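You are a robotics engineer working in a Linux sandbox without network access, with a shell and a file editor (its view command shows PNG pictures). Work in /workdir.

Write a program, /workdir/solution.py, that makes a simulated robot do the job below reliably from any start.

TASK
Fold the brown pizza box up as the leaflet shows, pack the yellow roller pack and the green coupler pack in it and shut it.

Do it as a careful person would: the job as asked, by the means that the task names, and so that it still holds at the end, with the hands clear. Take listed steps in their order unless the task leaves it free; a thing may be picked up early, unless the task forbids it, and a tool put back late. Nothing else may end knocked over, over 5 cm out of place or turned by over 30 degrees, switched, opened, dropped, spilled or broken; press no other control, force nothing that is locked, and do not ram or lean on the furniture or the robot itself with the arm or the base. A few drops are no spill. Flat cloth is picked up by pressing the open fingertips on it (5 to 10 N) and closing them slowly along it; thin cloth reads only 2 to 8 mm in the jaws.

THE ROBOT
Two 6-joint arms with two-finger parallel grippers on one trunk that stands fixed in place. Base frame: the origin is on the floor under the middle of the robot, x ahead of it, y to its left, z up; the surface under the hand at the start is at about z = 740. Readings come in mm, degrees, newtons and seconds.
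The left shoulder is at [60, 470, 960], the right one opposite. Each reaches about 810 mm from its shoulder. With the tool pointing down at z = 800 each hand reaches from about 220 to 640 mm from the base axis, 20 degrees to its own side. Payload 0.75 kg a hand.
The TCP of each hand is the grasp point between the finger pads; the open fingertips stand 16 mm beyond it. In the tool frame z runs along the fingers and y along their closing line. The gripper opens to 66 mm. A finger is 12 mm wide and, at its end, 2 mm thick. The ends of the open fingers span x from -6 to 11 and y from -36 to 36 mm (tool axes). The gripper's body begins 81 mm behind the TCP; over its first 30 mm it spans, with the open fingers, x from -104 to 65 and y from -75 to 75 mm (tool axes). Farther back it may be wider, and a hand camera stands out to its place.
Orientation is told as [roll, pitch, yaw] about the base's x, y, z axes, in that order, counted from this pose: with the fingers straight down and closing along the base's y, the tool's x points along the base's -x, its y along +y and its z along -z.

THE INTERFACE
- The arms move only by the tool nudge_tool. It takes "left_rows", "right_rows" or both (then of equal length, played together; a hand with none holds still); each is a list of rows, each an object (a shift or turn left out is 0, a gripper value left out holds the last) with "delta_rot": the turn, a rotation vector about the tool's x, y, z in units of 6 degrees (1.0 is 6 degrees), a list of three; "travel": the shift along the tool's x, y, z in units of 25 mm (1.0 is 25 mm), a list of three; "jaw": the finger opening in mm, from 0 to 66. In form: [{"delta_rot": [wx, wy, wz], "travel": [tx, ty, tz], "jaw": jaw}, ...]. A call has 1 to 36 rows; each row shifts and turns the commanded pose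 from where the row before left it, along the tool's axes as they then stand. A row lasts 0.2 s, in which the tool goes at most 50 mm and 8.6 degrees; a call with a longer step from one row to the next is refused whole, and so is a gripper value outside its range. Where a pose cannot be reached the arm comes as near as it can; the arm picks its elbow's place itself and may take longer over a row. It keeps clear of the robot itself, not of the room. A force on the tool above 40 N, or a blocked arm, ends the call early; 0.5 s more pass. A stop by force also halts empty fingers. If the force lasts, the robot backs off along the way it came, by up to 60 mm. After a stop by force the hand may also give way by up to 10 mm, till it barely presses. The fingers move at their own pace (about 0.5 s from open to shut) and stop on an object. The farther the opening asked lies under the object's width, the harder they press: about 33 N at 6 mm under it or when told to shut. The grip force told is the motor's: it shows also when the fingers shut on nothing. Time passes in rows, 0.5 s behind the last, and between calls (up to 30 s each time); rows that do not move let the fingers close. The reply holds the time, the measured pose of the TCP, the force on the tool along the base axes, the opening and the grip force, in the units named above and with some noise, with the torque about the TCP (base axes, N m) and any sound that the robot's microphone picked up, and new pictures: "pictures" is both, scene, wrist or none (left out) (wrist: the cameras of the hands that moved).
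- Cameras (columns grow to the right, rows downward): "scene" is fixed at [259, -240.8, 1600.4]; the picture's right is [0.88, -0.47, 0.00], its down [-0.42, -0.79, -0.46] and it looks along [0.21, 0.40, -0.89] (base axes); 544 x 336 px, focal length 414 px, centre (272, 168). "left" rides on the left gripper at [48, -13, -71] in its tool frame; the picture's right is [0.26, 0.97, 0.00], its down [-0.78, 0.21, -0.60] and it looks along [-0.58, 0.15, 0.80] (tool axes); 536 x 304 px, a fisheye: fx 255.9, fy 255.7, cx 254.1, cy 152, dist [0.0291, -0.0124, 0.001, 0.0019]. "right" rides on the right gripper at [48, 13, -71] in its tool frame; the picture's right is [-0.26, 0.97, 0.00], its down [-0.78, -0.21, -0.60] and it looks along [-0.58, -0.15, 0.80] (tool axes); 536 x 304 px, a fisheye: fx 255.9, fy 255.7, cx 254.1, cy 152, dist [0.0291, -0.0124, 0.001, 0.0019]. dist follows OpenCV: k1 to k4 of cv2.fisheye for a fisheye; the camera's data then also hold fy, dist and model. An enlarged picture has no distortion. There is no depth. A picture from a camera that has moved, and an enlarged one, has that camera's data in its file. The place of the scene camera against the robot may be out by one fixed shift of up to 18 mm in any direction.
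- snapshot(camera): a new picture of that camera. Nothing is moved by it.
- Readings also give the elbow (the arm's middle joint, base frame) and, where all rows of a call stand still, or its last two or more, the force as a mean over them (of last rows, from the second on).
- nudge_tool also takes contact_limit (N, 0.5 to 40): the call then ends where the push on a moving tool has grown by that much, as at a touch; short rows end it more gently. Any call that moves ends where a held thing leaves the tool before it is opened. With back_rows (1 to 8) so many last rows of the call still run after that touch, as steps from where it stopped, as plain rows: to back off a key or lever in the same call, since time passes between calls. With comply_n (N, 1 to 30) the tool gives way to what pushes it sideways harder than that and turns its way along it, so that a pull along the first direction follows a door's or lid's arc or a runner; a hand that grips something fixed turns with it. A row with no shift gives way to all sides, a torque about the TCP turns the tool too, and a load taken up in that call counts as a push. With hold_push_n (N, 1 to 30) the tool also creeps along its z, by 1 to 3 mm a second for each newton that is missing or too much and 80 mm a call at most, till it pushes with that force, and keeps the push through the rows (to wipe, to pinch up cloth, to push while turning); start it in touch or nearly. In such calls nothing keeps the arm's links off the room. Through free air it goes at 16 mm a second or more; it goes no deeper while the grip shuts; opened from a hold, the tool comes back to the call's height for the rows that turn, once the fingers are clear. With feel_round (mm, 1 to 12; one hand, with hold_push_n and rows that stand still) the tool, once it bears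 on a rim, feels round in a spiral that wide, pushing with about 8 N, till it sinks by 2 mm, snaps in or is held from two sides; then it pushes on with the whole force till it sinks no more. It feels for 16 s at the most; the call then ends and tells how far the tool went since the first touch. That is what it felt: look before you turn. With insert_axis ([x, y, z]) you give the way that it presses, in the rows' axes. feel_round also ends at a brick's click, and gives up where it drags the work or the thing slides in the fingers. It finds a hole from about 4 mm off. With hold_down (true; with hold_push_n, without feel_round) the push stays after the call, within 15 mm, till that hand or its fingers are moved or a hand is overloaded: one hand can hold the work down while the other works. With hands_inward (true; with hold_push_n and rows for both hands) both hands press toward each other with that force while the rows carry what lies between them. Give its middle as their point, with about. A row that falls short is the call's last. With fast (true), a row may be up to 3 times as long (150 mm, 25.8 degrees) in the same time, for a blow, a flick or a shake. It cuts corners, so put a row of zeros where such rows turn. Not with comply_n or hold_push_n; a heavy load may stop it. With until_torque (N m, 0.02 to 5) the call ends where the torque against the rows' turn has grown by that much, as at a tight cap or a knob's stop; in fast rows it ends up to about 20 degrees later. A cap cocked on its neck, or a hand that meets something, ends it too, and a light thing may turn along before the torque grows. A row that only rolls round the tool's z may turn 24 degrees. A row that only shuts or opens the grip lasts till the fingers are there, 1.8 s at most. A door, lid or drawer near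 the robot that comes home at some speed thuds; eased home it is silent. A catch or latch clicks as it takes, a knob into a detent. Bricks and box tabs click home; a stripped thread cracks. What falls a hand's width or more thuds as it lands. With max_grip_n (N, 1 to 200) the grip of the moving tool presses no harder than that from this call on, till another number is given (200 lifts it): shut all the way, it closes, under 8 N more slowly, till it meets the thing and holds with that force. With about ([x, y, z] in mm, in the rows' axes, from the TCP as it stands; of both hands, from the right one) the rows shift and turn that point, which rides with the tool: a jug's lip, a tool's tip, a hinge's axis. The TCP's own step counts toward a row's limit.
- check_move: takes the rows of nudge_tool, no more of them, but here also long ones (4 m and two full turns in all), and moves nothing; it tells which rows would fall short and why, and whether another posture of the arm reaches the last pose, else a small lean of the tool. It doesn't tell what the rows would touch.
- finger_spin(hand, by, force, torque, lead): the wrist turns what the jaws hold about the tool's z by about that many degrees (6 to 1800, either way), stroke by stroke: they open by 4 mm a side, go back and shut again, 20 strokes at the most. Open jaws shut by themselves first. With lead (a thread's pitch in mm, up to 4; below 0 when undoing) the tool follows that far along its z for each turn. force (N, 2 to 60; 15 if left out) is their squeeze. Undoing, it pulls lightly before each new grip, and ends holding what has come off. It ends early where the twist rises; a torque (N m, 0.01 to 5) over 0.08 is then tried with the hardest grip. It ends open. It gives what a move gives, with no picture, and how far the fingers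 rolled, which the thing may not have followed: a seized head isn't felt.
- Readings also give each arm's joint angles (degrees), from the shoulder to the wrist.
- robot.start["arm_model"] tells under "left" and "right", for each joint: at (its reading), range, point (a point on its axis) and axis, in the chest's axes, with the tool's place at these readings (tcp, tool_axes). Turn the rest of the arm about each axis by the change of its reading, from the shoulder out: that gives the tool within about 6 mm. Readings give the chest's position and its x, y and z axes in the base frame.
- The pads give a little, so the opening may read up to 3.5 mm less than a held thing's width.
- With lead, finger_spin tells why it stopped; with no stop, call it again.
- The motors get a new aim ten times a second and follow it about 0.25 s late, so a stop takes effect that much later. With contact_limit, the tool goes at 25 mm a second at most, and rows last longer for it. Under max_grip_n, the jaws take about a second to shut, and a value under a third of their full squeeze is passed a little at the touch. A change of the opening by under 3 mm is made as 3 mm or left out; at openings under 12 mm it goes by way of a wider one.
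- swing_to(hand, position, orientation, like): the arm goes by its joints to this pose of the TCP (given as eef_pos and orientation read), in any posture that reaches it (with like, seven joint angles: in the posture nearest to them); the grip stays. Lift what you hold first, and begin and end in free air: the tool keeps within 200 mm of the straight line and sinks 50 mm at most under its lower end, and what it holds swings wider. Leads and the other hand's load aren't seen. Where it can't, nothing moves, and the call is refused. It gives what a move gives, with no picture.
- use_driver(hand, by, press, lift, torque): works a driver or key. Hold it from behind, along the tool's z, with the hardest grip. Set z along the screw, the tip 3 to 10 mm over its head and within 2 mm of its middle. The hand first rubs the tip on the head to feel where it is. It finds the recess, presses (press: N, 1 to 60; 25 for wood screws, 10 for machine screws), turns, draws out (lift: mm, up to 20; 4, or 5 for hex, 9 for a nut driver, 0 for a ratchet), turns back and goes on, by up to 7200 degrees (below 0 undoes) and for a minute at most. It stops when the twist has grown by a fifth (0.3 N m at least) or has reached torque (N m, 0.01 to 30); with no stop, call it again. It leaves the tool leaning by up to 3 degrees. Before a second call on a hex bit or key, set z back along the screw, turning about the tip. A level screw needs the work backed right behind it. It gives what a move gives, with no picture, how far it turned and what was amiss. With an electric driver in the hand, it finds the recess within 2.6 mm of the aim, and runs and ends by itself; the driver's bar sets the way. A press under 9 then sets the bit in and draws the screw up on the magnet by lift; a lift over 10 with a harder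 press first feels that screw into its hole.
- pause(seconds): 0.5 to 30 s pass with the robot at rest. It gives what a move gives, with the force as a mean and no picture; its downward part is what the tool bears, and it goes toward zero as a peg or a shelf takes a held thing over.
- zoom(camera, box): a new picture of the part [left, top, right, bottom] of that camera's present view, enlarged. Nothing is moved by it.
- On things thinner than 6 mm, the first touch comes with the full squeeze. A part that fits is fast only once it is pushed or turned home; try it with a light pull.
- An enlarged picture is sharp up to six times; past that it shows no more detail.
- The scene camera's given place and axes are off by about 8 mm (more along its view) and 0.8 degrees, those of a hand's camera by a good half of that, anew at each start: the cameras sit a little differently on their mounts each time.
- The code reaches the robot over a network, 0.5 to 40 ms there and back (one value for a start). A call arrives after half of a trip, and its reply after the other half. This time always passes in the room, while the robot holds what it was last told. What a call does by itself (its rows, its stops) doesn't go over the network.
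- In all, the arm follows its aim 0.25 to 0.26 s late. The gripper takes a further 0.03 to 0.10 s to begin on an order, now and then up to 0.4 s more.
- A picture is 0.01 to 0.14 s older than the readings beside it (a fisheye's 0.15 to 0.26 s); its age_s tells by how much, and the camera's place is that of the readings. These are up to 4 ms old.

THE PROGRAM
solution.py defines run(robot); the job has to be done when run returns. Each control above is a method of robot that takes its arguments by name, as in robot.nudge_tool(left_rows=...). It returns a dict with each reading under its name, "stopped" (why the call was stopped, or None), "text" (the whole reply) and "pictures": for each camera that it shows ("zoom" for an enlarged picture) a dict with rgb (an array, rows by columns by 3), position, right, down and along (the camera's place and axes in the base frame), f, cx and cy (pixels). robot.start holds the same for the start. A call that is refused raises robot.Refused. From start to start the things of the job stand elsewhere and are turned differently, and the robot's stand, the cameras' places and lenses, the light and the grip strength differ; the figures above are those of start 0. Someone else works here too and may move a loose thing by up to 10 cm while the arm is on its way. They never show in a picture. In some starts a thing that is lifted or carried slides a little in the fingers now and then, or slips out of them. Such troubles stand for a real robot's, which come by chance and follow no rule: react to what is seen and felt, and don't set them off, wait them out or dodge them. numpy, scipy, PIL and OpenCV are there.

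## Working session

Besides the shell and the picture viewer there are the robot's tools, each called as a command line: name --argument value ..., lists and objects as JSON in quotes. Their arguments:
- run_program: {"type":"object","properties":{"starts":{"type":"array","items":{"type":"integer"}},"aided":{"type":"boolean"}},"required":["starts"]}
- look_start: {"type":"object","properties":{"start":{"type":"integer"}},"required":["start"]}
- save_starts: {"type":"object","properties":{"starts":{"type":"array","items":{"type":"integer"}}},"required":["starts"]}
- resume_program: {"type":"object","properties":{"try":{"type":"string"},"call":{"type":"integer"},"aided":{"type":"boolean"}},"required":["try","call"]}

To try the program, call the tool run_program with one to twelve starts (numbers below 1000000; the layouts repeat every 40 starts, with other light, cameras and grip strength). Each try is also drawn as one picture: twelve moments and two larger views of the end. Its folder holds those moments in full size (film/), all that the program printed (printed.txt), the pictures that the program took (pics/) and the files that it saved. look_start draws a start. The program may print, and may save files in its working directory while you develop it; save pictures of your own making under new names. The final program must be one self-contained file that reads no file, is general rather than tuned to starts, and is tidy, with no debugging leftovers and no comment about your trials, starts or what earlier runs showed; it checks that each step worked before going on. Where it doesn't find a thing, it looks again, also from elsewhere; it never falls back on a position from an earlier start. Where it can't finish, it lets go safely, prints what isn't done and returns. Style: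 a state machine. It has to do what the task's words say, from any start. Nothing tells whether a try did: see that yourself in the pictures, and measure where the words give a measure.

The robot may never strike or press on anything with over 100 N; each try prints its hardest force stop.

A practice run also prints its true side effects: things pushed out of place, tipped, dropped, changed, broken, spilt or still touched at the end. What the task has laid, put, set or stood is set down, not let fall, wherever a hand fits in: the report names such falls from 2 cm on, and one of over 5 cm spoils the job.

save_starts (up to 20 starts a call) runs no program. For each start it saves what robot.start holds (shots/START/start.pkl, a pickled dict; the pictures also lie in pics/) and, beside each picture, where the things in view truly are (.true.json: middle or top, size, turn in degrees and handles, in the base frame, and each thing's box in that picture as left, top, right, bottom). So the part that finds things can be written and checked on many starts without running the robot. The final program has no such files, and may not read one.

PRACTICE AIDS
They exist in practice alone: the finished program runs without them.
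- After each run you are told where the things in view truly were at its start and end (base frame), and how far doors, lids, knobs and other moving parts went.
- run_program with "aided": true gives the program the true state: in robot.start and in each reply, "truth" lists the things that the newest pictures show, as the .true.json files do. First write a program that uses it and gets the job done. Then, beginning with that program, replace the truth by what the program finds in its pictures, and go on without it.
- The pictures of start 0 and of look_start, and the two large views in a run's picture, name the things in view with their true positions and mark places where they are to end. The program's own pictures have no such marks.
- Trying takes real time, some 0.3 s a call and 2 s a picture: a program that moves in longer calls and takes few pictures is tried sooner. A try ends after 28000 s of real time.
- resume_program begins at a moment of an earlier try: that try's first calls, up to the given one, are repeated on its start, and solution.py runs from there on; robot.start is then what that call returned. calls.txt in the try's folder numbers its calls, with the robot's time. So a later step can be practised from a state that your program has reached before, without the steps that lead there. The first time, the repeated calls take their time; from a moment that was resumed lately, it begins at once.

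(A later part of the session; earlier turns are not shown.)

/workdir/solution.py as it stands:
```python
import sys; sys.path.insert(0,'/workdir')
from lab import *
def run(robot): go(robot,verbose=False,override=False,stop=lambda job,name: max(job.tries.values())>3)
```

```bash
cd /workdir; for s in 1 14 0; do echo "##### $s"; cut -c1-230 runs/073_start$s/log.txt; done
```

```text
##### 1
== 0 prepare t 0 0
prepared [364.1 100.7  27.5] err [ 0.2 -2.3 -0.5] 14 [167, 191, 206]
== 75 raise_wall FW NW t 111 117
plan 20.3 [364.1 100.7  27.5] left Lift FW tip[119 -14   5] z[ -1   0 -10] y[-10   2   1] crowd 0.0 hold  tip[-40 -55   7] z[ 0  5 -8] y[10  0  0]
  78 look [364.  100.8  27.5] err [ 0.  -2.2 -0.4] fit 329 
     83 pressed r e [-2  0  0] g 65.9 F 14 2.5
  85 look [363.1  97.9  27.8] err [ 0.3 -2.1 -0.5] fit 313 
     91 down l e [ 0 -1  3] g 65.2 F 17 3.0
     93 rock l e [0 9 1] g 65.9 F 15
     95 up l e [-1 10 -7] g 65.9 F 14
  123 look [356.8  99.7  31.6] err [ 0.4 -2.4 -0.4] fit 539 FW=89±0.2 FFE=-39±0.4 FBE=-38±0.3 | FW=92? FFE=-38? FBE=-38?
== 123 raise_wall NW t 208 222
plan 30.3 [402. 108.  36.] right Lift NW tip[-119  -26    5] z[  1   0 -10] y[10 -2  1] crowd 0.0 hold  tip[40 85  4] z[  0   0 -10] y[ 0 10  0]
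shift left Carry FW tip[ 92 -30  30] z[  0   0 -10] y[10  0  0] [356.8  99.7  31.6] -> [402. 108.  36.]
  126 look [356.6  99.7  31.7] err [ 0.2 -2.1 -0.5] fit 360 
     129 gripped l e [-1  1 -1] g 1.8 F 4
     130 shifted l e [0 1 0] g 1.8 F 14
  138 look [401.  108.3  36. ] err [-0.  -2.7 -0. ] fit 577 
plan 18.0 [401.  108.3  36. ] right Lift NW tip[-119  -26    5] z[  1   0 -10] y[10 -2  1] crowd 0.0 hold  tip[40 85  4] z[  0   0 -10] y[ 0 10  0]
  141 look [400.8 108.2  36. ] err [ 0.2 -2.4 -0.5] fit 339 
     144 pressed l e [-2  1  0] g 65.9 F 10 1.6
  146 look [398.4 108.3  36.3] err [ 0.2 -2.7 -0.6] fit 312 
     150 down r e [ 3 -1  3] g 65.9 F 16 2.9
     152 rock r e [16 -9  0] g 65.9 F 5
     154 up r e [18 -8  5] g 65.9 F 10
  180 look [406.4 117.9  40.2] err [ 0.4 -2.1 -0.8] fit 573 NW=-0±0.2 NFE=0±0.3 NBE=0±0.4 | NW=0? NFE=0 NBE=0?
== 180 raise_wall NW t 312 341
plan 28.8 [402. 108.  36.] right Lift NW tip[-119  -26    5] z[  1   0 -10] y[10 -2  1] crowd 0.0 hold  tip[40 85  4] z[  0   0 -10] y[ 0 10  0]
shift left Carry FW tip[ 92 -30  30] z[  0   0 -10] y[10  0  0] [406.4 117.9  40.2] -> [402. 108.  36.]
  183 look [406.2 117.9  40.3] err [ 0.2 -2.5 -0.5] fit 382 
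     186 gripped l e [ 0  1 -4] g 1.8 F 3
     188 shifted l e [0 0 1] g 1.8 F 15
  196 look [401.4 107.6  36.1] err [ 0.4 -2.4 -0.9] fit 545 
plan 18.0 [401.4 107.6  36.1] right Lift NW tip[-119  -26    5] z[  1   0 -10] y[10 -2  1] crowd 0.0 hold  tip[40 85  4] z[  0   0 -10] y[ 0 10  0]
  199 look [401.3 107.4  36.1] err [-0.1 -3.  -0.5] fit 326 
     202 pressed l e [-1  0  0] g 65.9 F 10 1.3
  204 look [398.9 107.8  36.3] err [ 0.3 -2.6 -0.3] fit 288 
     209 down r e [-1 -1  2] g 65.9 F 17 2.6
     211 rock r e [ 15 -10   1] g 65.9 F 1
     213 up r e [ 17 -11   5] g 65.9 F 7
  240 look [407.1 116.7  41.1] err [ 0.1 -2.3 -0.9] fit 551 NW=0±0.2 NFE=0±0.3 NBE=0±0.4 | NW=0? NFE=0 NBE=0?
== 240 raise_wall NW t 417 463
plan 28.8 [402. 108.  36.] right Lift NW tip[-119  -26    5] z[  1   0 -10] y[10 -2  1] crowd 0.0 hold  tip[40 85  4] z[  0   0 -10] y[ 0 10  0]
shift left Carry FW tip[ 92 -30  30] z[  0   0 -10] y[10  0  0] [407.1 116.7  41.1] -> [402. 108.  36.]
  243 look [407.  116.5  41.1] err [ 0.2 -2.5 -0.5] fit 370 
     246 gripped l e [-1  1 -2] g 1.8 F 9
     249 shifted l e [ 0 -1  2] g 1.8 F 13
  257 look [403.  105.4  35.9] err [ 0.  -2.6 -0.1] fit 565 
plan 18.0 [403.  105.4  35.9] right Lift NW tip[-119  -26    5] z[  1   0 -10] y[10 -2  1] crowd 0.0 hold  tip[40 85  4] z[  0   0 -10] y[ 0 10  0]
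  260 look [402.9 105.3  35.9] err [ 0.3 -2.7 -0.4] fit 335 
     265 pressed l e [-2  1  0] g 65.9 F 9 1.6
  267 look [399.7 106.2  36.2] err [ 0.1 -2.6 -0.5] fit 301 
     271 down r e [2 0 3] g 65.9 F 17 2.7
     273 rock r e [15 -6  0] g 65.9 F 5
     275 up r e [17 -9  4] g 65.9 F 10
  301 look [408.3 115.8  40.7] err [ 0.3 -2.2 -0.3] fit 569 NW=0±0.2 NFE=0±0.3 NBE=0±0.4 | NW=0? NFE=0 NBE=0?
== 301 raise_wall NW t 523 584
stopped
END 301 FW=89? FFE=-37? FBE=-38? t 523 584
##### 14
== 0 prepare t 0 0
prepared [395.6 134.   35.2] err [2.6 1.  0.2] 13 [107, 208, 205]
== 75 raise_wall FW NW t 119 122
plan 18.4 [395.6 134.   35.2] left Lift FW tip[119 -14   5] z[ -1   0 -10] y[10 -2 -1] crowd 0.0 hold  tip[-40 -55   7] z[ 3  5 -8] y[ 9 -5  0]
  78 look [395.7 134.   35.2] err [2.7 1.  0. ] fit 298 
     83 pressed r e [-4 -4  1] g 66.0 F 11 1.4
  85 look [393.1 129.9  35.5] err [ 2.7  1.1 -0. ] fit 284 
     90 down l e [2 1 2] g 65.3 F 18 1.5
     92 rock l e [-1  9  0] g 66.0 F 17
     94 up l e [-1 10 -6] g 66.0 F 13
  120 look [385.4 131.1  39.1] err [2.4 1.1 0.1] fit 514 FW=86±0.2 FFE=-29±0.6 FBE=-30±0.3 | FW=88? FFE=-29? FBE=-29
== 120 raise_wall NW t 198 204
plan 35.0 [390. 144.  27.] right Lift NW tip[-119  -26    5] z[  1   0 -10] y[10 -2  1] crowd 0.0 hold  tip[40 85  4] z[  0   0 -10] y[ 0 10  0]
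shift left Carry FW tip[ 93 -30  30] z[ -1   0 -10] y[10  0 -1] [385.4 131.1  39.1] -> [390. 144.  27.]
  123 look [385.  130.9  39.2] err [ 2.   1.1 -0.1] fit 328 
     126 gripped l e [-1  0  0] g 1.7 F 5
     129 shifted l e [-2 -1  0] g 1.7 F 16
  137 look [389.4 142.   26.9] err [ 2.4  1.  -0.1] fit 514 
plan 21.1 [389.4 142.   26.9] right Lift NW tip[-119  -26    5] z[  1   0 -10] y[10 -2  1] crowd 0.0 hold  tip[40 85  4] z[  0   0 -10] y[ 0 10  0]
  140 look [389.1 141.6  26.9] err [ 1.7  1.  -0. ] fit 283 
     145 pressed l e [-1  1  0] g 65.7 F 10 0.2
  147 look [388.5 141.   26.9] err [1.5 1.2 0. ] fit 245 
     152 down r e [1 0 2] g 66.0 F 16 2.3
     154 rock r e [ 5  1 -2] g 66.0 F 5
     156 up r e [ 3 -3 -8] g 66.0 F 11
  183 look [406.9 154.5  32.4] err [2.9 1.5 0.4] fit 506 NW=17±0.4 NFE=0±0.4 NBE=-0±0.5 | NW=19? NFE=0? NBE=0?
== 183 raise_wall NW t 295 313
plan 26.0 [390. 144.  18.] right Lift NW tip[-119  -20   10] z[ 1  5 -9] y[-10   0  -1] crowd 0.0 hold  tip[ 0 55  7] z[-5  0 -8] y[ 0 10  0]
shift left Carry FW tip[ 93 -30  30] z[ -1   0 -10] y[10  0 -1] [406.9 154.5  32.4] -> [390. 144.  18.]
  186 look [406.3 154.1  32.5] err [1.9 1.1 0.2] fit 314 
     191 gripped l e [-2  1  2] g 1.7 F 5
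     194 shifted l e [ 2 -3  4] g 1.7 F 20
  202 look [392.2 140.4  18. ] err [2.2 1.4 0. ] fit 521 
plan 13.6 [392.2 140.4  18. ] right Lift NW tip[-119  -20   10] z[ 1  5 -9] y[-10   0  -1] crowd 0.0 hold  tip[ 0 55  7] z[-5  0 -8] y[ 0 10  0]
  205 look [392.2 140.1  18. ] err [2.2 1.1 0.2] fit 264 
     210 pressed l e [ 1 -1  0] g 65.3 F 31 -0.1
  212 look [392.6 140.1  18. ] err [2.6 1.3 0.1] fit 232 
  242 look [394.4 140.3  17.9] err [ 3.4  1.3 -0.1] fit 529 NW=86±0.3 NFE=-25±0.4 NBE=-24±0.4 | NW=89? NFE=-25 NBE=-25?
== 242 fold_ear FFE FBE NFE NBE t 393 427
plan 8.8 [394.4 140.3  17.9] right Carry NFE tip[-109 -112   33] z[  0  -3 -10] y[10 -1  1] crowd 0.0 hold  tip[40 85  4] z[  0   0 -10] y[5 9 0]
  245 look [393.9 139.8  17.9] err [2.5 0.8 0.2] fit 264 
     250 pressed l e [1 1 0] g 65.7 F 10 0.1
  252 look [393.9 139.3  17.8] err [2.5 0.3 0.1] fit 240 
     256 gripped r e [-1  1  2] g 1.7 F 16
     258 dwelt r e [-1  2  2] g 1.7 F 10
  272 look [392.4 140.1  17.9] err [ 2.4  1.1 -0.1] fit 491 NFE=82±1.4 | NFE=85?
== 272 fold_ear FFE FBE NBE t 452 504
plan 10.1 [392.4 140.1  17.9] left Carry FBE tip[112 110  33] z[  0   3 -10] y[10 -1 -1] crowd 0.0 hold  tip[   0 -108    7] z[ 5  0 -8] y[  0 -10   0]
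  276 look [393.2 140.2  18. ] err [3.2 1.4 0.1] fit 324 
     281 pressed r e [-4 -5  0] g 65.7 F 14 2.0
  283 look [390.1 135.   17. ] err [3.5 1.6 0.2] fit 318 
     288 gripped l e [-1 -1  0] g 1.7 F 10
     290 dwelt l e [-2  1  1] g 2.0 F 7
  305 look [388.4 133.2  16.6] err [ 2.4  1.2 -0.4] fit 526 FBE=82±0.7 | FBE=83?
== 305 fold_ear FFE NBE t 521 587
plan 25.1 [390. 144.   0.] left Carry NBE tip[-108  112   34] z[  1   0 -10] y[-10   0  -1] crowd 0.0 hold  tip[  40 -108    6] z[  2   3 -10] y[-9  5  0]
shift left Carry FW tip[ 93 -30  30] z[ -1   0 -10] y[-10   0   1] [388.4 133.2  16.6] -> [390. 144.   0.]
  309 look [388.1 133.5  16.6] err [2.3 1.5 0. ] fit 303 
     312 gripped l e [ 1  0 -1] g 1.7 F 4
     314 shifted l e [-1  1 -1] g 1.7 F 13
  323 look [390.3 144.3   0.1] err [2.3 1.3 0.1] fit 535 
plan 12.9 [390.3 144.3   0.1] left Carry NBE tip[-108  112   34] z[  1   0 -10] y[-10   0  -1] crowd 0.0 hold  tip[  40 -108    6] z[  2   3 -10] y[-9  5  0]
  326 look [390.2 144.7   0.1] err [2.4 1.9 0.1] fit 330 
     331 pressed r e [-3 -4  0] g 65.7 F 15 0.7
  333 look [387.5 140.6   0.3] err [ 3.1  2.2 -0. ] fit 307 
     339 gripped l e [-1  2  0] g 1.7 F 7
     341 dwelt l e [ 3 -2  3] g 2.0 F 6
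  355 look [388.4 142.4  -0.8] err [3.4 1.4 0.2] fit 505 NBE=86±8.4 | NBE=84?
== 355 fold_ear FFE t 622 697
plan 23.9 [330.  90. -36.] right Carry FFE tip[ 111 -111   33] z[  0  -3 -10] y[-10  -1   1] crowd 0.0 hold  tip[-40  85   4] z[  0   0 -10] y[ 5 -9  0]
shift left Carry FW tip[ 93 -30  30] z[-1 -3 -9] y[10  0 -1] [388.4 142.4  -0.8] -> [330.  90. -36.]
  358 look [388.4 142.3  -0.8] err [3.  1.7 0.2] fit 296 
     363 gripped l e [0 2 2] g 1.7 F 11
     366 shifted l e [3 0 5] g 2.0 F 15
  374 look [330.1  86.9 -35.1] err [ 2.1  1.9 -0.1] fit 422 
plan 6.9 [330.1  86.9 -35.1] right Carry FFE tip[ 111 -111   33] z[  0  -3 -10] y[-10  -1   1] crowd 0.0 hold  tip[-40  85   4] z[  0   0 -10] y[ 5 -9  0]
  377 look [330.2  86.9 -35.2] err [2.2 1.9 0. ] fit 235 
     382 pressed l e [2 1 0] g 66.0 F 10 0.5
  384 look [330.9  86.7 -35.2] err [ 2.9  2.1 -0.1] fit 214 
     390 gripped r e [ 0 -1  1] g 1.7 F 18
     392 dwelt r e [-4 -1  1] g 2.0 F 13
  405 look [327.8  87.5 -35.7] err [2.8 1.5 0.3] fit 441 FFE=83±4.0 | FFE=84
== 405 raise_front t 708 795
plan 16.5 [354. 108. -18.] right Lift front,top,inner tip[  -9 -167    5] z[  0   1 -10] y[ 2 10  1] crowd 0.0 hold  tip[ 0 85  4] z[  0   0 -10] y[-5  9  0]
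shift left Carry FW tip[ 93 -30  30] z[-1 -3 -9] y[10  0 -1] [327.8  87.5 -35.7] -> [354. 108. -18.]
  408 look [327.9  87.8 -35.7] err [ 2.5  1.8 -0.1] fit 208 
     411 gripped l e [0 0 0] g 1.7 F 6
     412 shifted l e [2 0 0] g 1.7 F 7
  420 look [355.6 108.1 -18.1] err [ 2.6  2.1 -0.1] fit 477 
plan 3.4 [355.6 108.1 -18.1] right Lift front,top,inner tip[  -9 -167    5] z[  0   1 -10] y[ 2 10  1] crowd 0.0 hold  tip[ 0 85  4] z[  0   0 -10] y[-5  9  0]
  423 look [355.8 108.  -18.1] err [3.  1.6 0.1] fit 281 
     428 pressed l e [-4 -3 -1] g 66.0 F 4 0.6
  430 look [353.5 108.8 -18. ] err [3.5 2.4 0. ] fit 245 
     435 down r e [ 1 -3  2] g 66.0 F 19 1.9
     437 rock r e [ 4 12  4] g 65.7 F 9
     439 up r e [ 2 12  5] g 65.7 F 7
  465 look [358.1 128.3 -17.9] err [3.1 1.3 0.1] fit 488 front=2±1.1 top=-1±5.8 inner=-0±5.8 | front=1? top=1? inner=1
== 465 raise_front t 806 907
plan 3.4 [358.1 128.3 -17.9] right Lift front,top,inner tip[  -9 -167    5] z[  0   1 -10] y[ 2 10  1] crowd 0.0 hold  tip[ 0 85  4] z[  0   0 -10] y[-5  9  0]
  468 look [357.9 128.  -17.9] err [2.9 1.4 0.1] fit 286 
     473 pressed l e [-2 -3  0] g 66.0 F 7 0.4
  475 look [357.7 127.1 -17.9] err [2.7 1.5 0.1] fit 254 
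     479 down r e [ 0 -2  2] g 66.0 F 24 1.8
     481 rock r e [ 1 13  5] g 66.0 F 11
     483 up r e [ 2  9 -1] g 66.0 F 11
  510 look [361.7 143.8 -17.8] err [2.7 1.8 0.2] fit 493 front=1±1.1 top=-1±5.8 inner=-0±5.8 | front=-0? top=1? inner=1?
== 510 raise_front t 876 1005
plan 6.6 [361.7 143.8 -17.8] right Lift front,top,inner tip[  -9 -167    5] z[  0   1 -10] y[ 2 10  1] crowd 0.0 hold  tip[ 0 85  4] z[  0   0 -10] y[-5  9  0]
  513 look [361.8 143.5 -17.8] err [2.8 1.3 0.1] fit 283 
     518 pressed l e [0 0 0] g 66.0 F 9 0.1
  520 look [361.2 143.9 -17.7] err [3.2 1.1 0.1] fit 259 
     525 down r e [-1  1  2] g 65.7 F 10 2.0
     527 rock r e [-1 12  7] g 66.0 F 12
     529 up r e [3 7 1] g 66.0 F 7
  556 look [365.1 157.9 -17.1] err [ 3.1  1.9 -0.1] fit 507 front=1±1.1 top=-2±5.9 inner=1±5.8 | front=-1? top=0? inner=0?
== 556 raise_front t 947 1108
stopped
END 556 FW=86? FFE=84? FBE=83? NW=89? NFE=85? NBE=84 t 947 1109
##### 0
== 0 prepare t 0 0
prepared [465.4 230.8  10. ] err [ 0.8 -1.5 -0. ] 14 [241, 210, 220]
== 75 raise_wall FW NW t 112 119
plan 30.4 [390. 234.   9.] left Lift FW tip[119 -49   5] z[ -1   0 -10] y[-10   2   1] crowd 0.0 hold  tip[ -40 -108    7] z[ 5  3 -8] y[ 5 -9  0]
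shift left Prop  tip[  0 -25   4] z[  0   0 -10] y[  0 -10   0] [465.4 230.8  10. ] -> [390. 234.   9.]
  78 look [465.3 230.8  10. ] err [ 0.5 -1.6 -0.4] fit 344 
     83 pressed l e [ 0  0 -1] g 65.9 F 9 0.6
     84 shifted l e [-6  7  1] g 65.9 F 13
  91 look [387.6 239.6   6. ] err [ 0.3 -1.4  0. ] fit 703 
plan 18.0 [387.6 239.6   6. ] left Lift FW tip[119 -49   5] z[ -1   0 -10] y[-10   2   1] crowd 0.0 hold  tip[ -40 -108    7] z[ 5  3 -8] y[ 5 -9  0]
  94 look [387.6 239.6   6. ] err [ 0.4 -1.4 -0.2] fit 435 
     99 pressed r e [-2 -1  0] g 65.9 F 13 1.1
  101 look [386.  234.9   5.6] err [ 0.2 -1.5 -0.3] fit 409 
     106 down l e [ 0 -2  2] g 65.1 F 20 1.7
     108 rock l e [-3  9  2] g 65.9 F 18
     110 up l e [-3 11 -4] g 65.9 F 19
  136 look [372.2 238.1   9.7] err [ 0.2 -1.2 -0.3] fit 702 FW=86±0.2 FFE=-34±0.3 FBE=-32±0.4 | FW=88? FFE=-33? FBE=-33
== 136 raise_wall NW t 220 235
plan 68.3 [444. 189. -18.] left Lift NW tip[-119  -14    5] z[  1   0 -10] y[10  2  1] crowd 0.0 hold  tip[  40 -108    7] z[ 0  5 -8] y[-10   0   0]
shift left Carry FW tip[93  0 30] z[-1 -3 -9] y[-10   0   1] [372.2 238.1   9.7] -> [444. 189. -18.]
  139 look [372.3 238.1   9.7] err [ 0.3 -1.3 -0.1] fit 397 
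     142 gripped l e [ 4 -2  1] g 1.9 F 5
     143 shifted l e [0 1 1] g 1.9 F 16
  151 look [443.6 190.6 -17.9] err [ 0.6 -1.4  0.1] fit 601 
plan 70.4 [444. 189. -18.] left Lift NW tip[-119  -14    5] z[  1   0 -10] y[10  2  1] crowd 0.0 hold  tip[  40 -108    7] z[ 0  5 -8] y[-10   0   0]
shift left Carry FW tip[93  0 30] z[-1 -3 -9] y[-10   0   1] [443.6 190.6 -17.9] -> [444. 189. -18.]
  154 look [443.7 190.8 -17.9] err [ 0.3 -1.2 -0.2] fit 291 
     157 gripped l e [-2 -2 -2] g 1.9 F 11
     158 shifted l e [-2 -1  0] g 1.9 F 3
  166 look [442.6 191.6 -17.9] err [-0.4 -1.4  0.1] fit 598 
plan 78.0 [442.6 191.6 -17.9] left Lift NW tip[-119  -61    5] z[  1   0 -10] y[-10   2  -1] crowd 11.7 hold  tip[  40 -150    7] z[-3  5 -8] y[9 5 0]
  169 look [442.7 191.4 -17.9] err [-0.3 -1.4 -0. ] fit 379 
     174 pressed r e [-1 -5  1] g 65.9 F 10 1.0
  176 look [438.2 187.  -17.3] err [ 0.4 -2.  -0.1] fit 375 
     182 down l e [-1  2  2] g 65.9 F 11 1.5
     184 rock l e [4 0 0] g 65.9 F 18
     186 up l e [ 4 -2  0] g 65.9 F 11
  213 look [450.8 182.7 -19.2] err [-0.2 -2.3 -0.2] fit 532 NW=84±0.2 NFE=-13±0.3 NBE=-13±0.4 | NW=86? NFE=-12? NBE=-12
== 213 fold_ear FFE FBE NFE NBE t 395 466
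plan 15.9 [450.8 182.7 -19.2] left Carry NBE tip[-103  114   33] z[  1   0 -10] y[-10   0  -1] crowd 0.0 hold  tip[  40 -108    7] z[ 3  5 -8] y[-9  5  0]
  216 look [450.9 183.3 -19.2] err [ 0.3 -1.7 -0.1] fit 331 
     221 pressed r e [-2 -8  0] g 65.9 F 12 0.5
  223 look [446.4 177.1 -19.3] err [ 0.8 -0.9 -0.3] fit 324 
     227 gripped l e [ 2 -1  0] g 1.9 F 4
     229 dwelt l e [ 0 -1 -1] g 1.9 F 10
  242 look [446.1 176.1 -19.3] err [ 0.1 -1.9 -0.3] fit 524 NBE=87±8.5 | NBE=85
== 242 fold_ear FFE FBE NFE t 450 548
plan 26.4 [414. 216.  -9.] left Carry FBE tip[113 110  33] z[  0   3 -10] y[10 -2 -1] crowd 0.0 hold  tip[   0 -108    7] z[ 3  5 -8] y[-9  5  0]
shift left Carry NW tip[-95 -30  30] z[  1   0 -10] y[-10   0  -1] [446.1 176.1 -19.3] -> [414. 216.  -9.]
  246 look [446.4 176.3 -19.3] err [ 0.4 -1.7 -0.1] fit 286 
     249 gripped l e [1 1 0] g 1.9 F 5
     251 shifted l e [0 0 1] g 1.9 F 4
  260 look [413.1 217.   -9.1] err [ 0.  -1.2 -0.1] fit 531 
plan 13.5 [413.1 217.   -9.1] left Carry FBE tip[113 110  33] z[ -1   0 -10] y[10 -2 -1] crowd 0.0 hold  tip[   0 -108    7] z[ 3  5 -8] y[-9  5  0]
  263 look [413.7 217.1  -9. ] err [ 0.7 -1.1 -0. ] fit 348 
     267 pressed r e [-1 -6  0] g 65.9 F 18 0.1
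  269 look [410.7 209.5  -9.6] err [ 0.9 -1.3 -0.1] fit 343 
     275 gripped l e [-1  1 -3] g 1.9 F 6
     277 dwelt l e [ 0 -3  0] g 1.9 F 9
  291 look [411.  210.1  -9.8] err [ 0.6 -1.2  0.2] fit 546 FBE=86±8.2 | FBE=85?
== 291 fold_ear FFE NFE t 536 648
plan 36.5 [390. 216.   0.] left Carry FFE tip[ 115 -109   33] z[  0  -3 -10] y[-10  -2   1] crowd 0.0 hold  tip[   0 -150    7] z[ 5  3 -8] y[ 5 -9  0]
shift left Carry FW tip[ 93 -30  30] z[ -1   0 -10] y[10  0 -1] [411.  210.1  -9.8] -> [390. 216.   0.]
  294 look [410.9 210.4  -9.8] err [ 0.1 -1.  -0.1] fit 253 
     299 gripped l e [0 1 0] g 1.9 F 16
     302 shifted l e [2 1 3] g 1.9 F 14
  310 look [391.3 215.8  -0.3] err [-0.2 -0.9 -0.3] fit 503 
plan 24.7 [391.3 215.8  -0.3] left Carry FFE tip[ 115 -109   33] z[  0  -3 -10] y[-10  -2   1] crowd 0.0 hold  tip[   0 -150    7] z[ 5  3 -8] y[ 5 -9  0]
  313 look [391.9 215.8  -0.3] err [ 0.5 -1.  -0.1] fit 315 
     317 pressed r e [-1 -4  0] g 65.9 F 16 1.4
  319 look [390.6 209.9  -1.1] err [ 0.6 -1.1 -0.1] fit 309 
     326 gripped l e [-1  1 -3] g 1.9 F 14
     328 dwelt l e [-1 -6 -2] g 2.7 F 15
  342 look [389.5 208.5  -1.3] err [-0.3 -1.2 -0.3] fit 507 FFE=83±1.4 | FFE=81?
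== 342 fold_ear NFE t 626 754
plan 45.8 [389.5 208.5  -1.3] left Carry NFE tip[-103 -114   33] z[  1  -3 -10] y[10  0  1] crowd 0.0 hold  tip[ -40 -150    7] z[-3  5 -8] y[9 5 0]
  345 look [389.4 208.3  -1.4] err [-0.2 -1.5 -0.2] fit 302 
     350 pressed r e [ 1 -4  0] g 65.9 F 17 1.1
  352 look [387.6 205.1  -1.1] err [-0.2 -1.3 -0.2] fit 302 
     356 gripped l e [ 0 -1  0] g 1.9 F 4
     358 dwelt l e [ 1 -2  3] g 1.9 F 6
  372 look [387.  204.   -0.9] err [ 0.2 -1.2  0.1] fit 523 NFE=81±3.8 | NFE=85?
== 372 raise_front t 685 824
plan 47.8 [354. 198.   0.] right Lift front,top,inner tip[ -21 -167    5] z[  0   1 -10] y[-2 10  1] crowd 0.0 hold  tip[ 0 85  4] z[  0   0 -10] y[-5  9  0]
shift left Carry FW tip[ 93 -30  30] z[ -1   0 -10] y[10  0 -1] [387.  204.   -0.9] -> [354. 198.   0.]
  375 look [387.  203.9  -0.8] err [ 0.2 -1.1 -0.2] fit 254 
     380 gripped l e [3 2 1] g 1.9 F 13
     383 shifted l e [5 1 4] g 1.9 F 16
  391 look [357.4 197.7   0. ] err [ 0.4 -1.   0. ] fit 486 
plan 26.8 [357.4 197.7   0. ] right Lift front,top,inner tip[ -21 -167    5] z[  0   1 -10] y[  2 -10  -1] crowd 0.0 hold  tip[ 0 85  4] z[  0   0 -10] y[-5  9  0]
  394 look [357.6 197.5  -0. ] err [ 0.4 -1.1 -0.2] fit 252 
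     399 pressed l e [0 1 0] g 65.9 F 28 -0.1
  401 look [358.3 197.2  -0.1] err [ 0.5 -1.  -0.1] fit 219 
     406 down r e [-1 -2  1] g 65.9 F 21 1.0
  ! 408 nudge_tool right hand out of reach, approached as far as the arm can: row 11 (row 11: the arm would meet the robot's body; short by 3.0 mm and 2.0 degrees)
     408 rock r e [10  2  0] g 66.2 F 4
  ! 409 nudge_tool right hand out of reach, approached as far as the arm can: row 1 (row 1: the arm would meet the robot's body; short by 9.0 mm and 3.0 degrees)
     410 up r e [ 4  0 14] g 65.9 F 6
  436 look [362.8 200.    1.8] err [-0.1 -1.2 -0.2] fit 477 front=1±1.0 top=-4±5.7 inner=3±5.8 | front=0? top=-0? inner=-0
== 436 raise_front t 782 941
plan 46.6 [354. 198.   0.] right Lift front,top,inner tip[ -21 -167    5] z[  0   1 -10] y[-2 10  1] crowd 0.0 hold  tip[ 0 85  4] z[  0   0 -10] y[-5  9  0]
shift left Carry FW tip[ 93 -30  30] z[ -1   0 -10] y[10  0 -1] [362.8 200.    1.8] -> [354. 198.   0.]
  439 look [362.9 200.1   1.8] err [ 0.3 -1.1 -0. ] fit 265 
     443 gripped l e [-3 -1 -2] g 1.9 F 8
     446 shifted l e [ 0 -1  1] g 1.9 F 14
  454 look [354.6 198.6   0.2] err [ 0.6 -1.1  0.2] fit 463 
plan 38.3 [354.6 198.6   0.2] right Lift front,top,inner tip[ -21 -167    5] z[  0   1 -10] y[  2 -10  -1] crowd 0.0 hold  tip[ 0 85  4] z[  0   0 -10] y[-5  9  0]
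  457 look [354.8 198.5   0.1] err [ 0.4 -1.1 -0.2] fit 251 
     462 pressed l e [ 0  2 -1] g 65.9 F 6 0.4
  464 look [354.4 198.5   0.1] err [ 0.6 -1.1 -0. ] fit 219 
     469 down r e [0 1 2] g 65.6 F 13 1.5
  ! 471 nudge_tool right hand out of reach, approached as far as the arm can: row 11 (row 11: the arm would meet the robot's body; short by 3.0 mm and 2.0 degrees)
     471 rock r e [-6 22 13] g 65.6 F 12
  ! 472 nudge_tool right hand out of reach, approached as far as the arm can: row 1 (row 1: the arm would meet the robot's body; short by 11.0 mm and 4.0 degrees)
     473 up r e [-20  18  30] g 65.6 F 13
  499 look [353.3 198.4   0.3] err [ 0.8 -0.8  0.3] fit 449 front=1±0.9 top=-7±5.6 inner=5±5.7 | front=-0? top=-0? inner=0
== 499 raise_front t 875 1061
plan 30.3 [353.3 198.4   0.3] right Lift front,top,inner tip[ -21 -167    5] z[  0   1 -10] y[-2 10  1] crowd 0.0 hold  tip[ 0 85  4] z[  0   0 -10] y[-5  9  0]
  502 look [353.4 198.3   0.3] err [ 0.2 -1.1 -0.2] fit 254 
     506 pressed l e [0 0 0] g 65.9 F 10 0.1
  508 look [353.5 198.3   0.3] err [ 0.3 -1.1 -0.2] fit 219 
     513 down r e [-2  0  2] g 65.9 F 15 1.6
     515 rock r e [ 3  3 -2] g 65.9 F 7
     517 up r e [ 4  1 -1] g 65.9 F 7
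  543 look [355.2 204.2   1.6] err [-0.3 -1.5 -0.4] fit 408 front=38±0.5 top=-8±3.9 inner=4±4.0 | front=38? top=-1? inner=-1
== 543 raise_front t 947 1166
stopped
END 543 front=38? FW=82? FFE=81? FBE=85? NW=85? NFE=85? NBE=85 t 947 1167
```

```bash
cd /workdir; for s in 1 2 14 0; do stat -c '%y %n' runs/073_start$s/solution.py runs/073_start$s/mark_75.pkl runs/073_start$s/log.txt runs/073_start$s/film.png | cut -c12-19,36-; done; du -sh runs; df -h . | tail -1; grep -v "^plan\|pressed\|shifted\|look .* fit [0-9]* $" runs/073_start2/log.txt | cut -c1-200
```

```text
04:34:23 runs/073_start1/solution.py
04:36:23 runs/073_start1/mark_75.pkl
04:44:09 runs/073_start1/log.txt
00:00:00 runs/073_start1/film.png
04:34:24 runs/073_start2/solution.py
04:36:20 runs/073_start2/mark_75.pkl
05:13:01 runs/073_start2/log.txt
00:00:00 runs/073_start2/film.png
04:34:23 runs/073_start14/solution.py
04:36:28 runs/073_start14/mark_75.pkl
04:52:54 runs/073_start14/log.txt
00:00:00 runs/073_start14/film.png
04:34:23 runs/073_start0/solution.py
04:36:24 runs/073_start0/mark_75.pkl
04:53:51 runs/073_start0/log.txt
00:00:00 runs/073_start0/film.png
4.3G	runs
/dev/vda        252G  5.9G   76G   8% /
== 0 prepare t 0 0
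prepared [355.1  42.4  34.5] err [3.2 1.1 0.3] 13 [154, 165, 165]
== 75 raise_wall FW NW t 106 115
     88 down l e [0 2 2] g 65.4 F 18 2.1
     90 rock l e [0 7 0] g 66.1 F 15
     92 up l e [-1  8 -7] g 66.1 F 15
  118 look [349.1  40.   36.9] err [ 3.1  0.9 -0.1] fit 466 FW=87±0.3 FFE=-31±0.4 FBE=-33±0.3 | FW=89? FFE=-32? FBE=-32
== 118 raise_wall NW t 195 208
shift left Carry FW tip[ 93 -30  30] z[  0   0 -10] y[10  0  0] [349.1  40.   36.9] -> [378. 144.  27.]
     124 gripped l e [ 0  1 -2] g 1.9 F 13
     149 down r e [ 1 -1  2] g 66.1 F 15 2.0
     151 rock r e [ 7  0 -1] g 66.1 F 6
     153 up r e [ 3 -1 -8] g 66.1 F 12
  179 look [395.1 160.8  30.2] err [2.4 1.  0.1] fit 410 NW=16±0.3 NFE=0±0.4 NBE=0±0.4 | NW=17? NFE=0 NBE=0?
== 179 raise_wall NW t 300 333
shift left Carry FW tip[ 93 -30  30] z[  0   0 -10] y[10  0  0] [395.1 160.8  30.2] -> [390. 144.  18.]
     185 gripped l e [-1 -1  0] g 1.9 F 7
  232 look [394.3 151.4  19. ] err [ 2.4  1.4 -0.2] fit 424 NW=80±0.2 NFE=-4±0.4 NBE=-4±0.3 | NW=83? NFE=-4 NBE=-4
== 232 raise_wall NW t 381 427
  266 look [391.5 154.   19.7] err [2.8 1.1 0.3] fit 426 NW=90±0.3 NFE=-35±0.3 NBE=-37±0.3 | NW=93? NFE=-36 NBE=-36
== 266 fold_ear FFE FBE NFE NBE t 440 500
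     279 gripped l e [-1  0  1] g 1.9 F 10
     281 dwelt l e [-1 -3  3] g 1.9 F 8
  294 look [388.4 147.7  18.8] err [2.6 0.9 0.3] fit 430 FBE=84±1.1 | FBE=86
== 294 fold_ear FFE NFE NBE t 494 571
shift left Carry FW tip[ 93 -30  30] z[  0   0 -10] y[10  0  0] [388.4 147.7  18.8] -> [366. 108.  18.]
     300 gripped l e [ 0  0 -2] g 1.9 F 5
     324 gripped r e [1 1 1] g 1.9 F 5
     326 dwelt r e [0 3 0] g 1.9 F 9
  339 look [365.2 106.8  17.7] err [ 2.6  0.6 -0.3] fit 368 NFE=79±5.2 | NFE=85
== 339 fold_ear FFE NBE t 579 671
shift left Carry FW tip[ 93 -30  30] z[  0  -3 -10] y[10  0  0] [365.2 106.8  17.7] -> [318.  18.  -9.]
     345 gripped l e [-1 -1  1] g 1.9 F 11
     371 gripped r e [ 0 -1 -2] g 1.9 F 17
     373 dwelt r e [-4  0 -1] g 2.3 F 12
  387 look [316.7  21.1  -9.4] err [2.8 0.8 0.3] fit 566 FFE=81±1.9 | FFE=82
== 387 fold_ear NBE t 677 778
shift left Carry FW tip[ 93 -30  30] z[  0  -3 -10] y[-10   0   0] [316.7  21.1  -9.4] -> [342.  54. -18.]
     394 gripped l e [ 2 -2  1] g 1.9 F 12
     419 gripped l e [ 0 -1  0] g 1.9 F 5
     421 dwelt l e [-1 -1  2] g 1.9 F 6
  435 look [342.7  54.3 -18.5] err [3.4 1.2 0.5] fit 461 NBE=86±7.3 | NBE=85?
== 435 raise_front t 755 888
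shift left Carry FW tip[ 93 -30  30] z[  0  -3 -10] y[-10   0   0] [342.7  54.3 -18.5] -> [342.  54.  -9.]
     443 gripped l e [ 1  0 -1] g 1.9 F 12
     465 down r e [0 1 3] g 66.1 F 19 2.8
     467 rock r e [7 5 1] g 66.1 F 19
     469 up r e [ 7  0 -3] g 66.1 F 10
  493 look [345.3  61.8  -9.3] err [2.7 1.1 0.7] fit 330 front=49±0.7 top=8±5.6 inner=8±5.9 | front=51 top=12 inner=1
== 493 curl_front t 843 1020
  ! 519 nudge_tool stopped in row 2 (right hand): the held thing left the tool; the commanded pose is now the measured one
  531 look [346.3  69.5  -9.1] err [ 3.4  1.7 -0.1] fit 414 front=89±0.7 top=56±4.0 inner=31±4.0 | front=90 top=70 inner=108
TROUBLE the right hand was stopped: stopped in row 2 (right hand): the held thing left the tool; the commanded pose is now the measured one
== 534 curl_front t 903 1116
     562 drag r e [-2  2  1] g 8.4 F 15
     563 drag r e [-2  2  3] g 8.4 F 19
     564 drag r e [-2  2  4] g 8.4 F 27
  578 look [343.3  72.6 -10.1] err [ 3.2  1.4 -0.1] fit 442 front=89±0.6 top=55±3.5 inner=33±3.5 | front=90 top=77 inner=102
== 578 curl_front t 958 1201
  ! 603 nudge_tool heard: click, click
     605 drag r e [-2  3  4] g 8.7 F 13
     606 drag r e [-2  3 -1] g 9.1 F 15
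     607 drag r e [-2  3  0] g 9.1 F 19
== 620 raise_lid t 1011 1287
shift left Carry FW tip[ 92 -30  30] z[ 0 -6 -8] y[-10   0   0] [342.5  73.9 -10.7] -> [378.  18.   0.]
     627 gripped l e [ 1 -1 -1] g 1.9 F 9
     650 down l e [ 1 -1  3] g 65.7 F 19 2.8
     652 rock l e [ 4 -5  1] g 66.1 F 16
     654 up l e [ 4 -1  1] g 66.1 F 11
  684 look [378.6  13.7   0.3] err [3.6 1.9 0.3] fit 263 back=44±0.4 lid=15±0.5 flap=6±1.0 | back=43? lid=16 flap=2
== 684 bend_wing FWg NWg t 1120 1446
  687 look [378.8  13.4   0.5] err [3.6 1.4 0.5] fit 80 back=44±0.3 lid=15±0.3
  694 look [378.8  13.8   0.5] err [3.6 1.8 0.5] fit 70 back=44±0.4 lid=15±0.4
     699 gripped l e [-2  0 -1] g 2.3 F 5
     701 dwelt l e [-1 -2  0] g 1.9 F 9
  715 look [378.2  13.    0.3] err [3.2 2.2 0.3] fit 257 back=44±0.3 lid=12±0.3 NWg=70±0.4 | back=43? lid=13 NWg=71
== 715 bend_wing FWg t 1184 1535
shift left Carry FW tip[92  0 30] z[  0  -3 -10] y[10  0  0] [378.2  13.    0.3] -> [390.   0.  27.]
  718 look [378.8  12.1   0.2] err [3.6 1.3 0.2] fit 99 back=44±0.5 lid=12±0.5
     722 gripped l e [ 1 -1  1] g 1.9 F 5
  732 look [390.4  -0.5  27. ] err [3.3 1.5 0.3] fit 330 back=44±0.2 lid=12±0.3
  735 look [390.6  -1.1  27. ] err [3.6 0.9 0.3] fit 185 back=44±0.3 lid=12±0.3
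  740 look [391.   -0.5  27.2] err [3.8 0.7 0.2] fit 153 back=44±0.3 lid=12±0.3
     744 gripped l e [3 1 0] g 1.9 F 5
     746 dwelt l e [-3 -2  2] g 1.9 F 11
  760 look [388.8  -0.5  26.8] err [3.  1.5 0.3] fit 306 back=40±0.4 lid=15±0.5 FWg=71±0.2 | back=40? lid=15 FWg=70
== 760 press_wing FWg NWg t 1268 1646
shift left Carry FW tip[92  0 30] z[  0  -3 -10] y[10  0  0] [388.8  -0.5  26.8] -> [390.   0.  18.]
  763 look [388.5  -1.7  26.6] err [2.7 0.3 0. ] fit 133 back=40±0.5 lid=15±0.8
     766 gripped l e [ 1 -1 -1] g 1.9 F 4
  776 look [391.2   1.2  18. ] err [4.1 1.3 0.3] fit 255 back=42±0.3 lid=13±0.4
  779 look [391.9   0.6  18.2] err [4.9 1.  0.5] fit 152 back=42±0.3 lid=13±0.4
  785 look [391.7  -3.   17.5] err [ 4.7 -2.8 -0.3] fit 109 back=42±0.4 lid=13±0.5
     791 dwelt l e [ 4 -2  3] g 20.1 F 15
  805 look [389.6  -0.4  18.1] err [3.5 1.8 0.4] fit 349 back=1±0.5 lid=8±0.6 FWg=86±0.4 | back=-0? lid=10 FWg=88
== 805 press_wing NWg t 1350 1753
shift left Carry FW tip[92 30 30] z[  0  -3 -10] y[10  0  0] [389.6  -0.4  18.1] -> [390.   0.   9.]
     812 gripped l e [ 0 -2  1] g 1.9 F 10
     840 dwelt l e [-1 -2  3] g 20.1 F 16
  855 look [391.9  -1.1   9.3] err [4.1 0.6 0.1] fit 332 back=1±0.6 lid=0±0.8 NWg=88±0.7 | back=-0? lid=3 NWg=93?
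== 855 raise_lid t 1438 1859
     871 down l e [ 0 -1  2] g 65.0 F 21 2.2
     873 rock l e [ 6 -3  1] g 66.1 F 20
     875 up l e [3 0 0] g 65.7 F 12
  906 look [391.9   2.6   8.9] err [3.5 0.1 0.2] fit 322 back=43±0.6 lid=16±0.8 flap=-9±1.4 | back=43? lid=16 flap=1
== 906 bend_flap t 1534 1993
  909 look [392.    3.3   8.8] err [3.6 0.9 0.1] fit 141 back=43±0.4 lid=16±0.4
  916 look [392.    3.8   8.8] err [3.6 1.4 0.1] fit 125 back=43±0.3 lid=16±0.4
     920 gripped l e [ 1 -1  0] g 1.9 F 4
     922 dwelt l e [2 0 2] g 1.9 F 12
  ! 926 nudge_tool left hand out of reach, approached as far as the arm can: row 5 (row 5: joint 5 at its end (1 is at the shoulder); short by 5.0 mm and 0.0 degrees)
  936 look [390.2   8.5   8.6] err [3.4 1.1 0.1] fit 301 back=33±0.2 lid=15±0.3 flap=66±0.6 | back=32? lid=16 flap=65
== 936 stow YRP t 1583 2062
  939 search [ 342. -272.  -90.  746.] 1.1 [337.0, -273.0, 757.0] -87.0 749.0 0
  941 inspect [ 343.6 -267.1  -85.4  744. ] 0.5 [337.0, -273.0, 757.0] -87.0 749.0 0
  943 inspect [ 341.5 -272.4  -86.4  749. ] 0.6 [337.0, -273.0, 757.0] -87.0 749.0 0
     947 gripped r e [ 2 -1  0] g 44.8 F 5
  949 look [390.3   8.5   8.6] err [3.5 1.1 0.1] fit 153 back=33±0.3 lid=15±0.3
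     954 set r e [ 0 -2  0] g 44.8 F 10
  958 inspect [355.5  13.5 -80.  740. ] 0.7 [353.0, 11.0, 751.0] -82.0 743.0 0
  965 look [391.8   9.2   8.6] err [3.4 1.2 0.4] fit 285 back=32±0.2 lid=15±0.3
== 965 stow GCP t 1621 2107
  968 search [ 452. -266.  -80.  746.] 0.8 [446.0, -267.0, 757.0] -87.0 749.0 0
shift left Carry FW tip[92  0 30] z[  0  -3 -10] y[10  0  0] [391.8   9.2   8.6] -> [318.   0.   0.]
  971 look [391.6   8.6   8.6] err [3.2 0.6 0.4] fit 141 back=32±0.4 lid=15±0.5
     975 gripped l e [ 2 -2  0] g 1.9 F 4
  986 look [314.4   0.4  -0.5] err [3.1 0.1 0.3] fit 225 back=32±0.2 lid=15±0.3
  988 inspect [ 451.  -264.4  -84.8  749. ] 0.8 [446.0, -267.0, 757.0] -87.0 749.0 0
  990 inspect [ 450.9 -265.5  -87.6  749. ] 0.9 [446.0, -267.0, 757.0] -87.0 749.0 0
     994 gripped r e [0 0 1] g 49.0 F 5
  996 look [314.4   0.6  -0.5] err [3.2 0.3 0.3] fit 151 back=32±0.3 lid=15±0.3
     1000 set r e [-1 -1  0] g 49.0 F 13
  1004 inspect [344.3   9.4 -88.8 740. ] 1.0 [342.0, 8.0, 751.0] -90.0 743.0 0
  1011 look [315.2   1.7  -0.5] err [3.5 0.9 0. ] fit 230 back=32±0.2 lid=15±0.3
== 1011 shut_lid t 1686 2188
  1014 look [315.3   1.7  -0.6] err [3.5 0.7 0.1] fit 167 back=32±0.3 lid=15±0.3
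  1021 look [315.5   1.9  -0.4] err [3.3 0.5 0.1] fit 139 back=32±0.3 lid=15±0.3
  1065 look [315.5   2.9  -0.3] err [3.1 0.2 0.1] fit 248 back=92±0.6 lid=95±1.3 flap=83±1.8 | back=88? lid=95 flap=85
END 1065 front=90 top=81 inner=98 back=88? lid=95 flap=85 FW=90 FWg=88 FFE=90 FBE=90? NW=90? NWg=92? NFE=90? NBE=90? t 1754 2316
```

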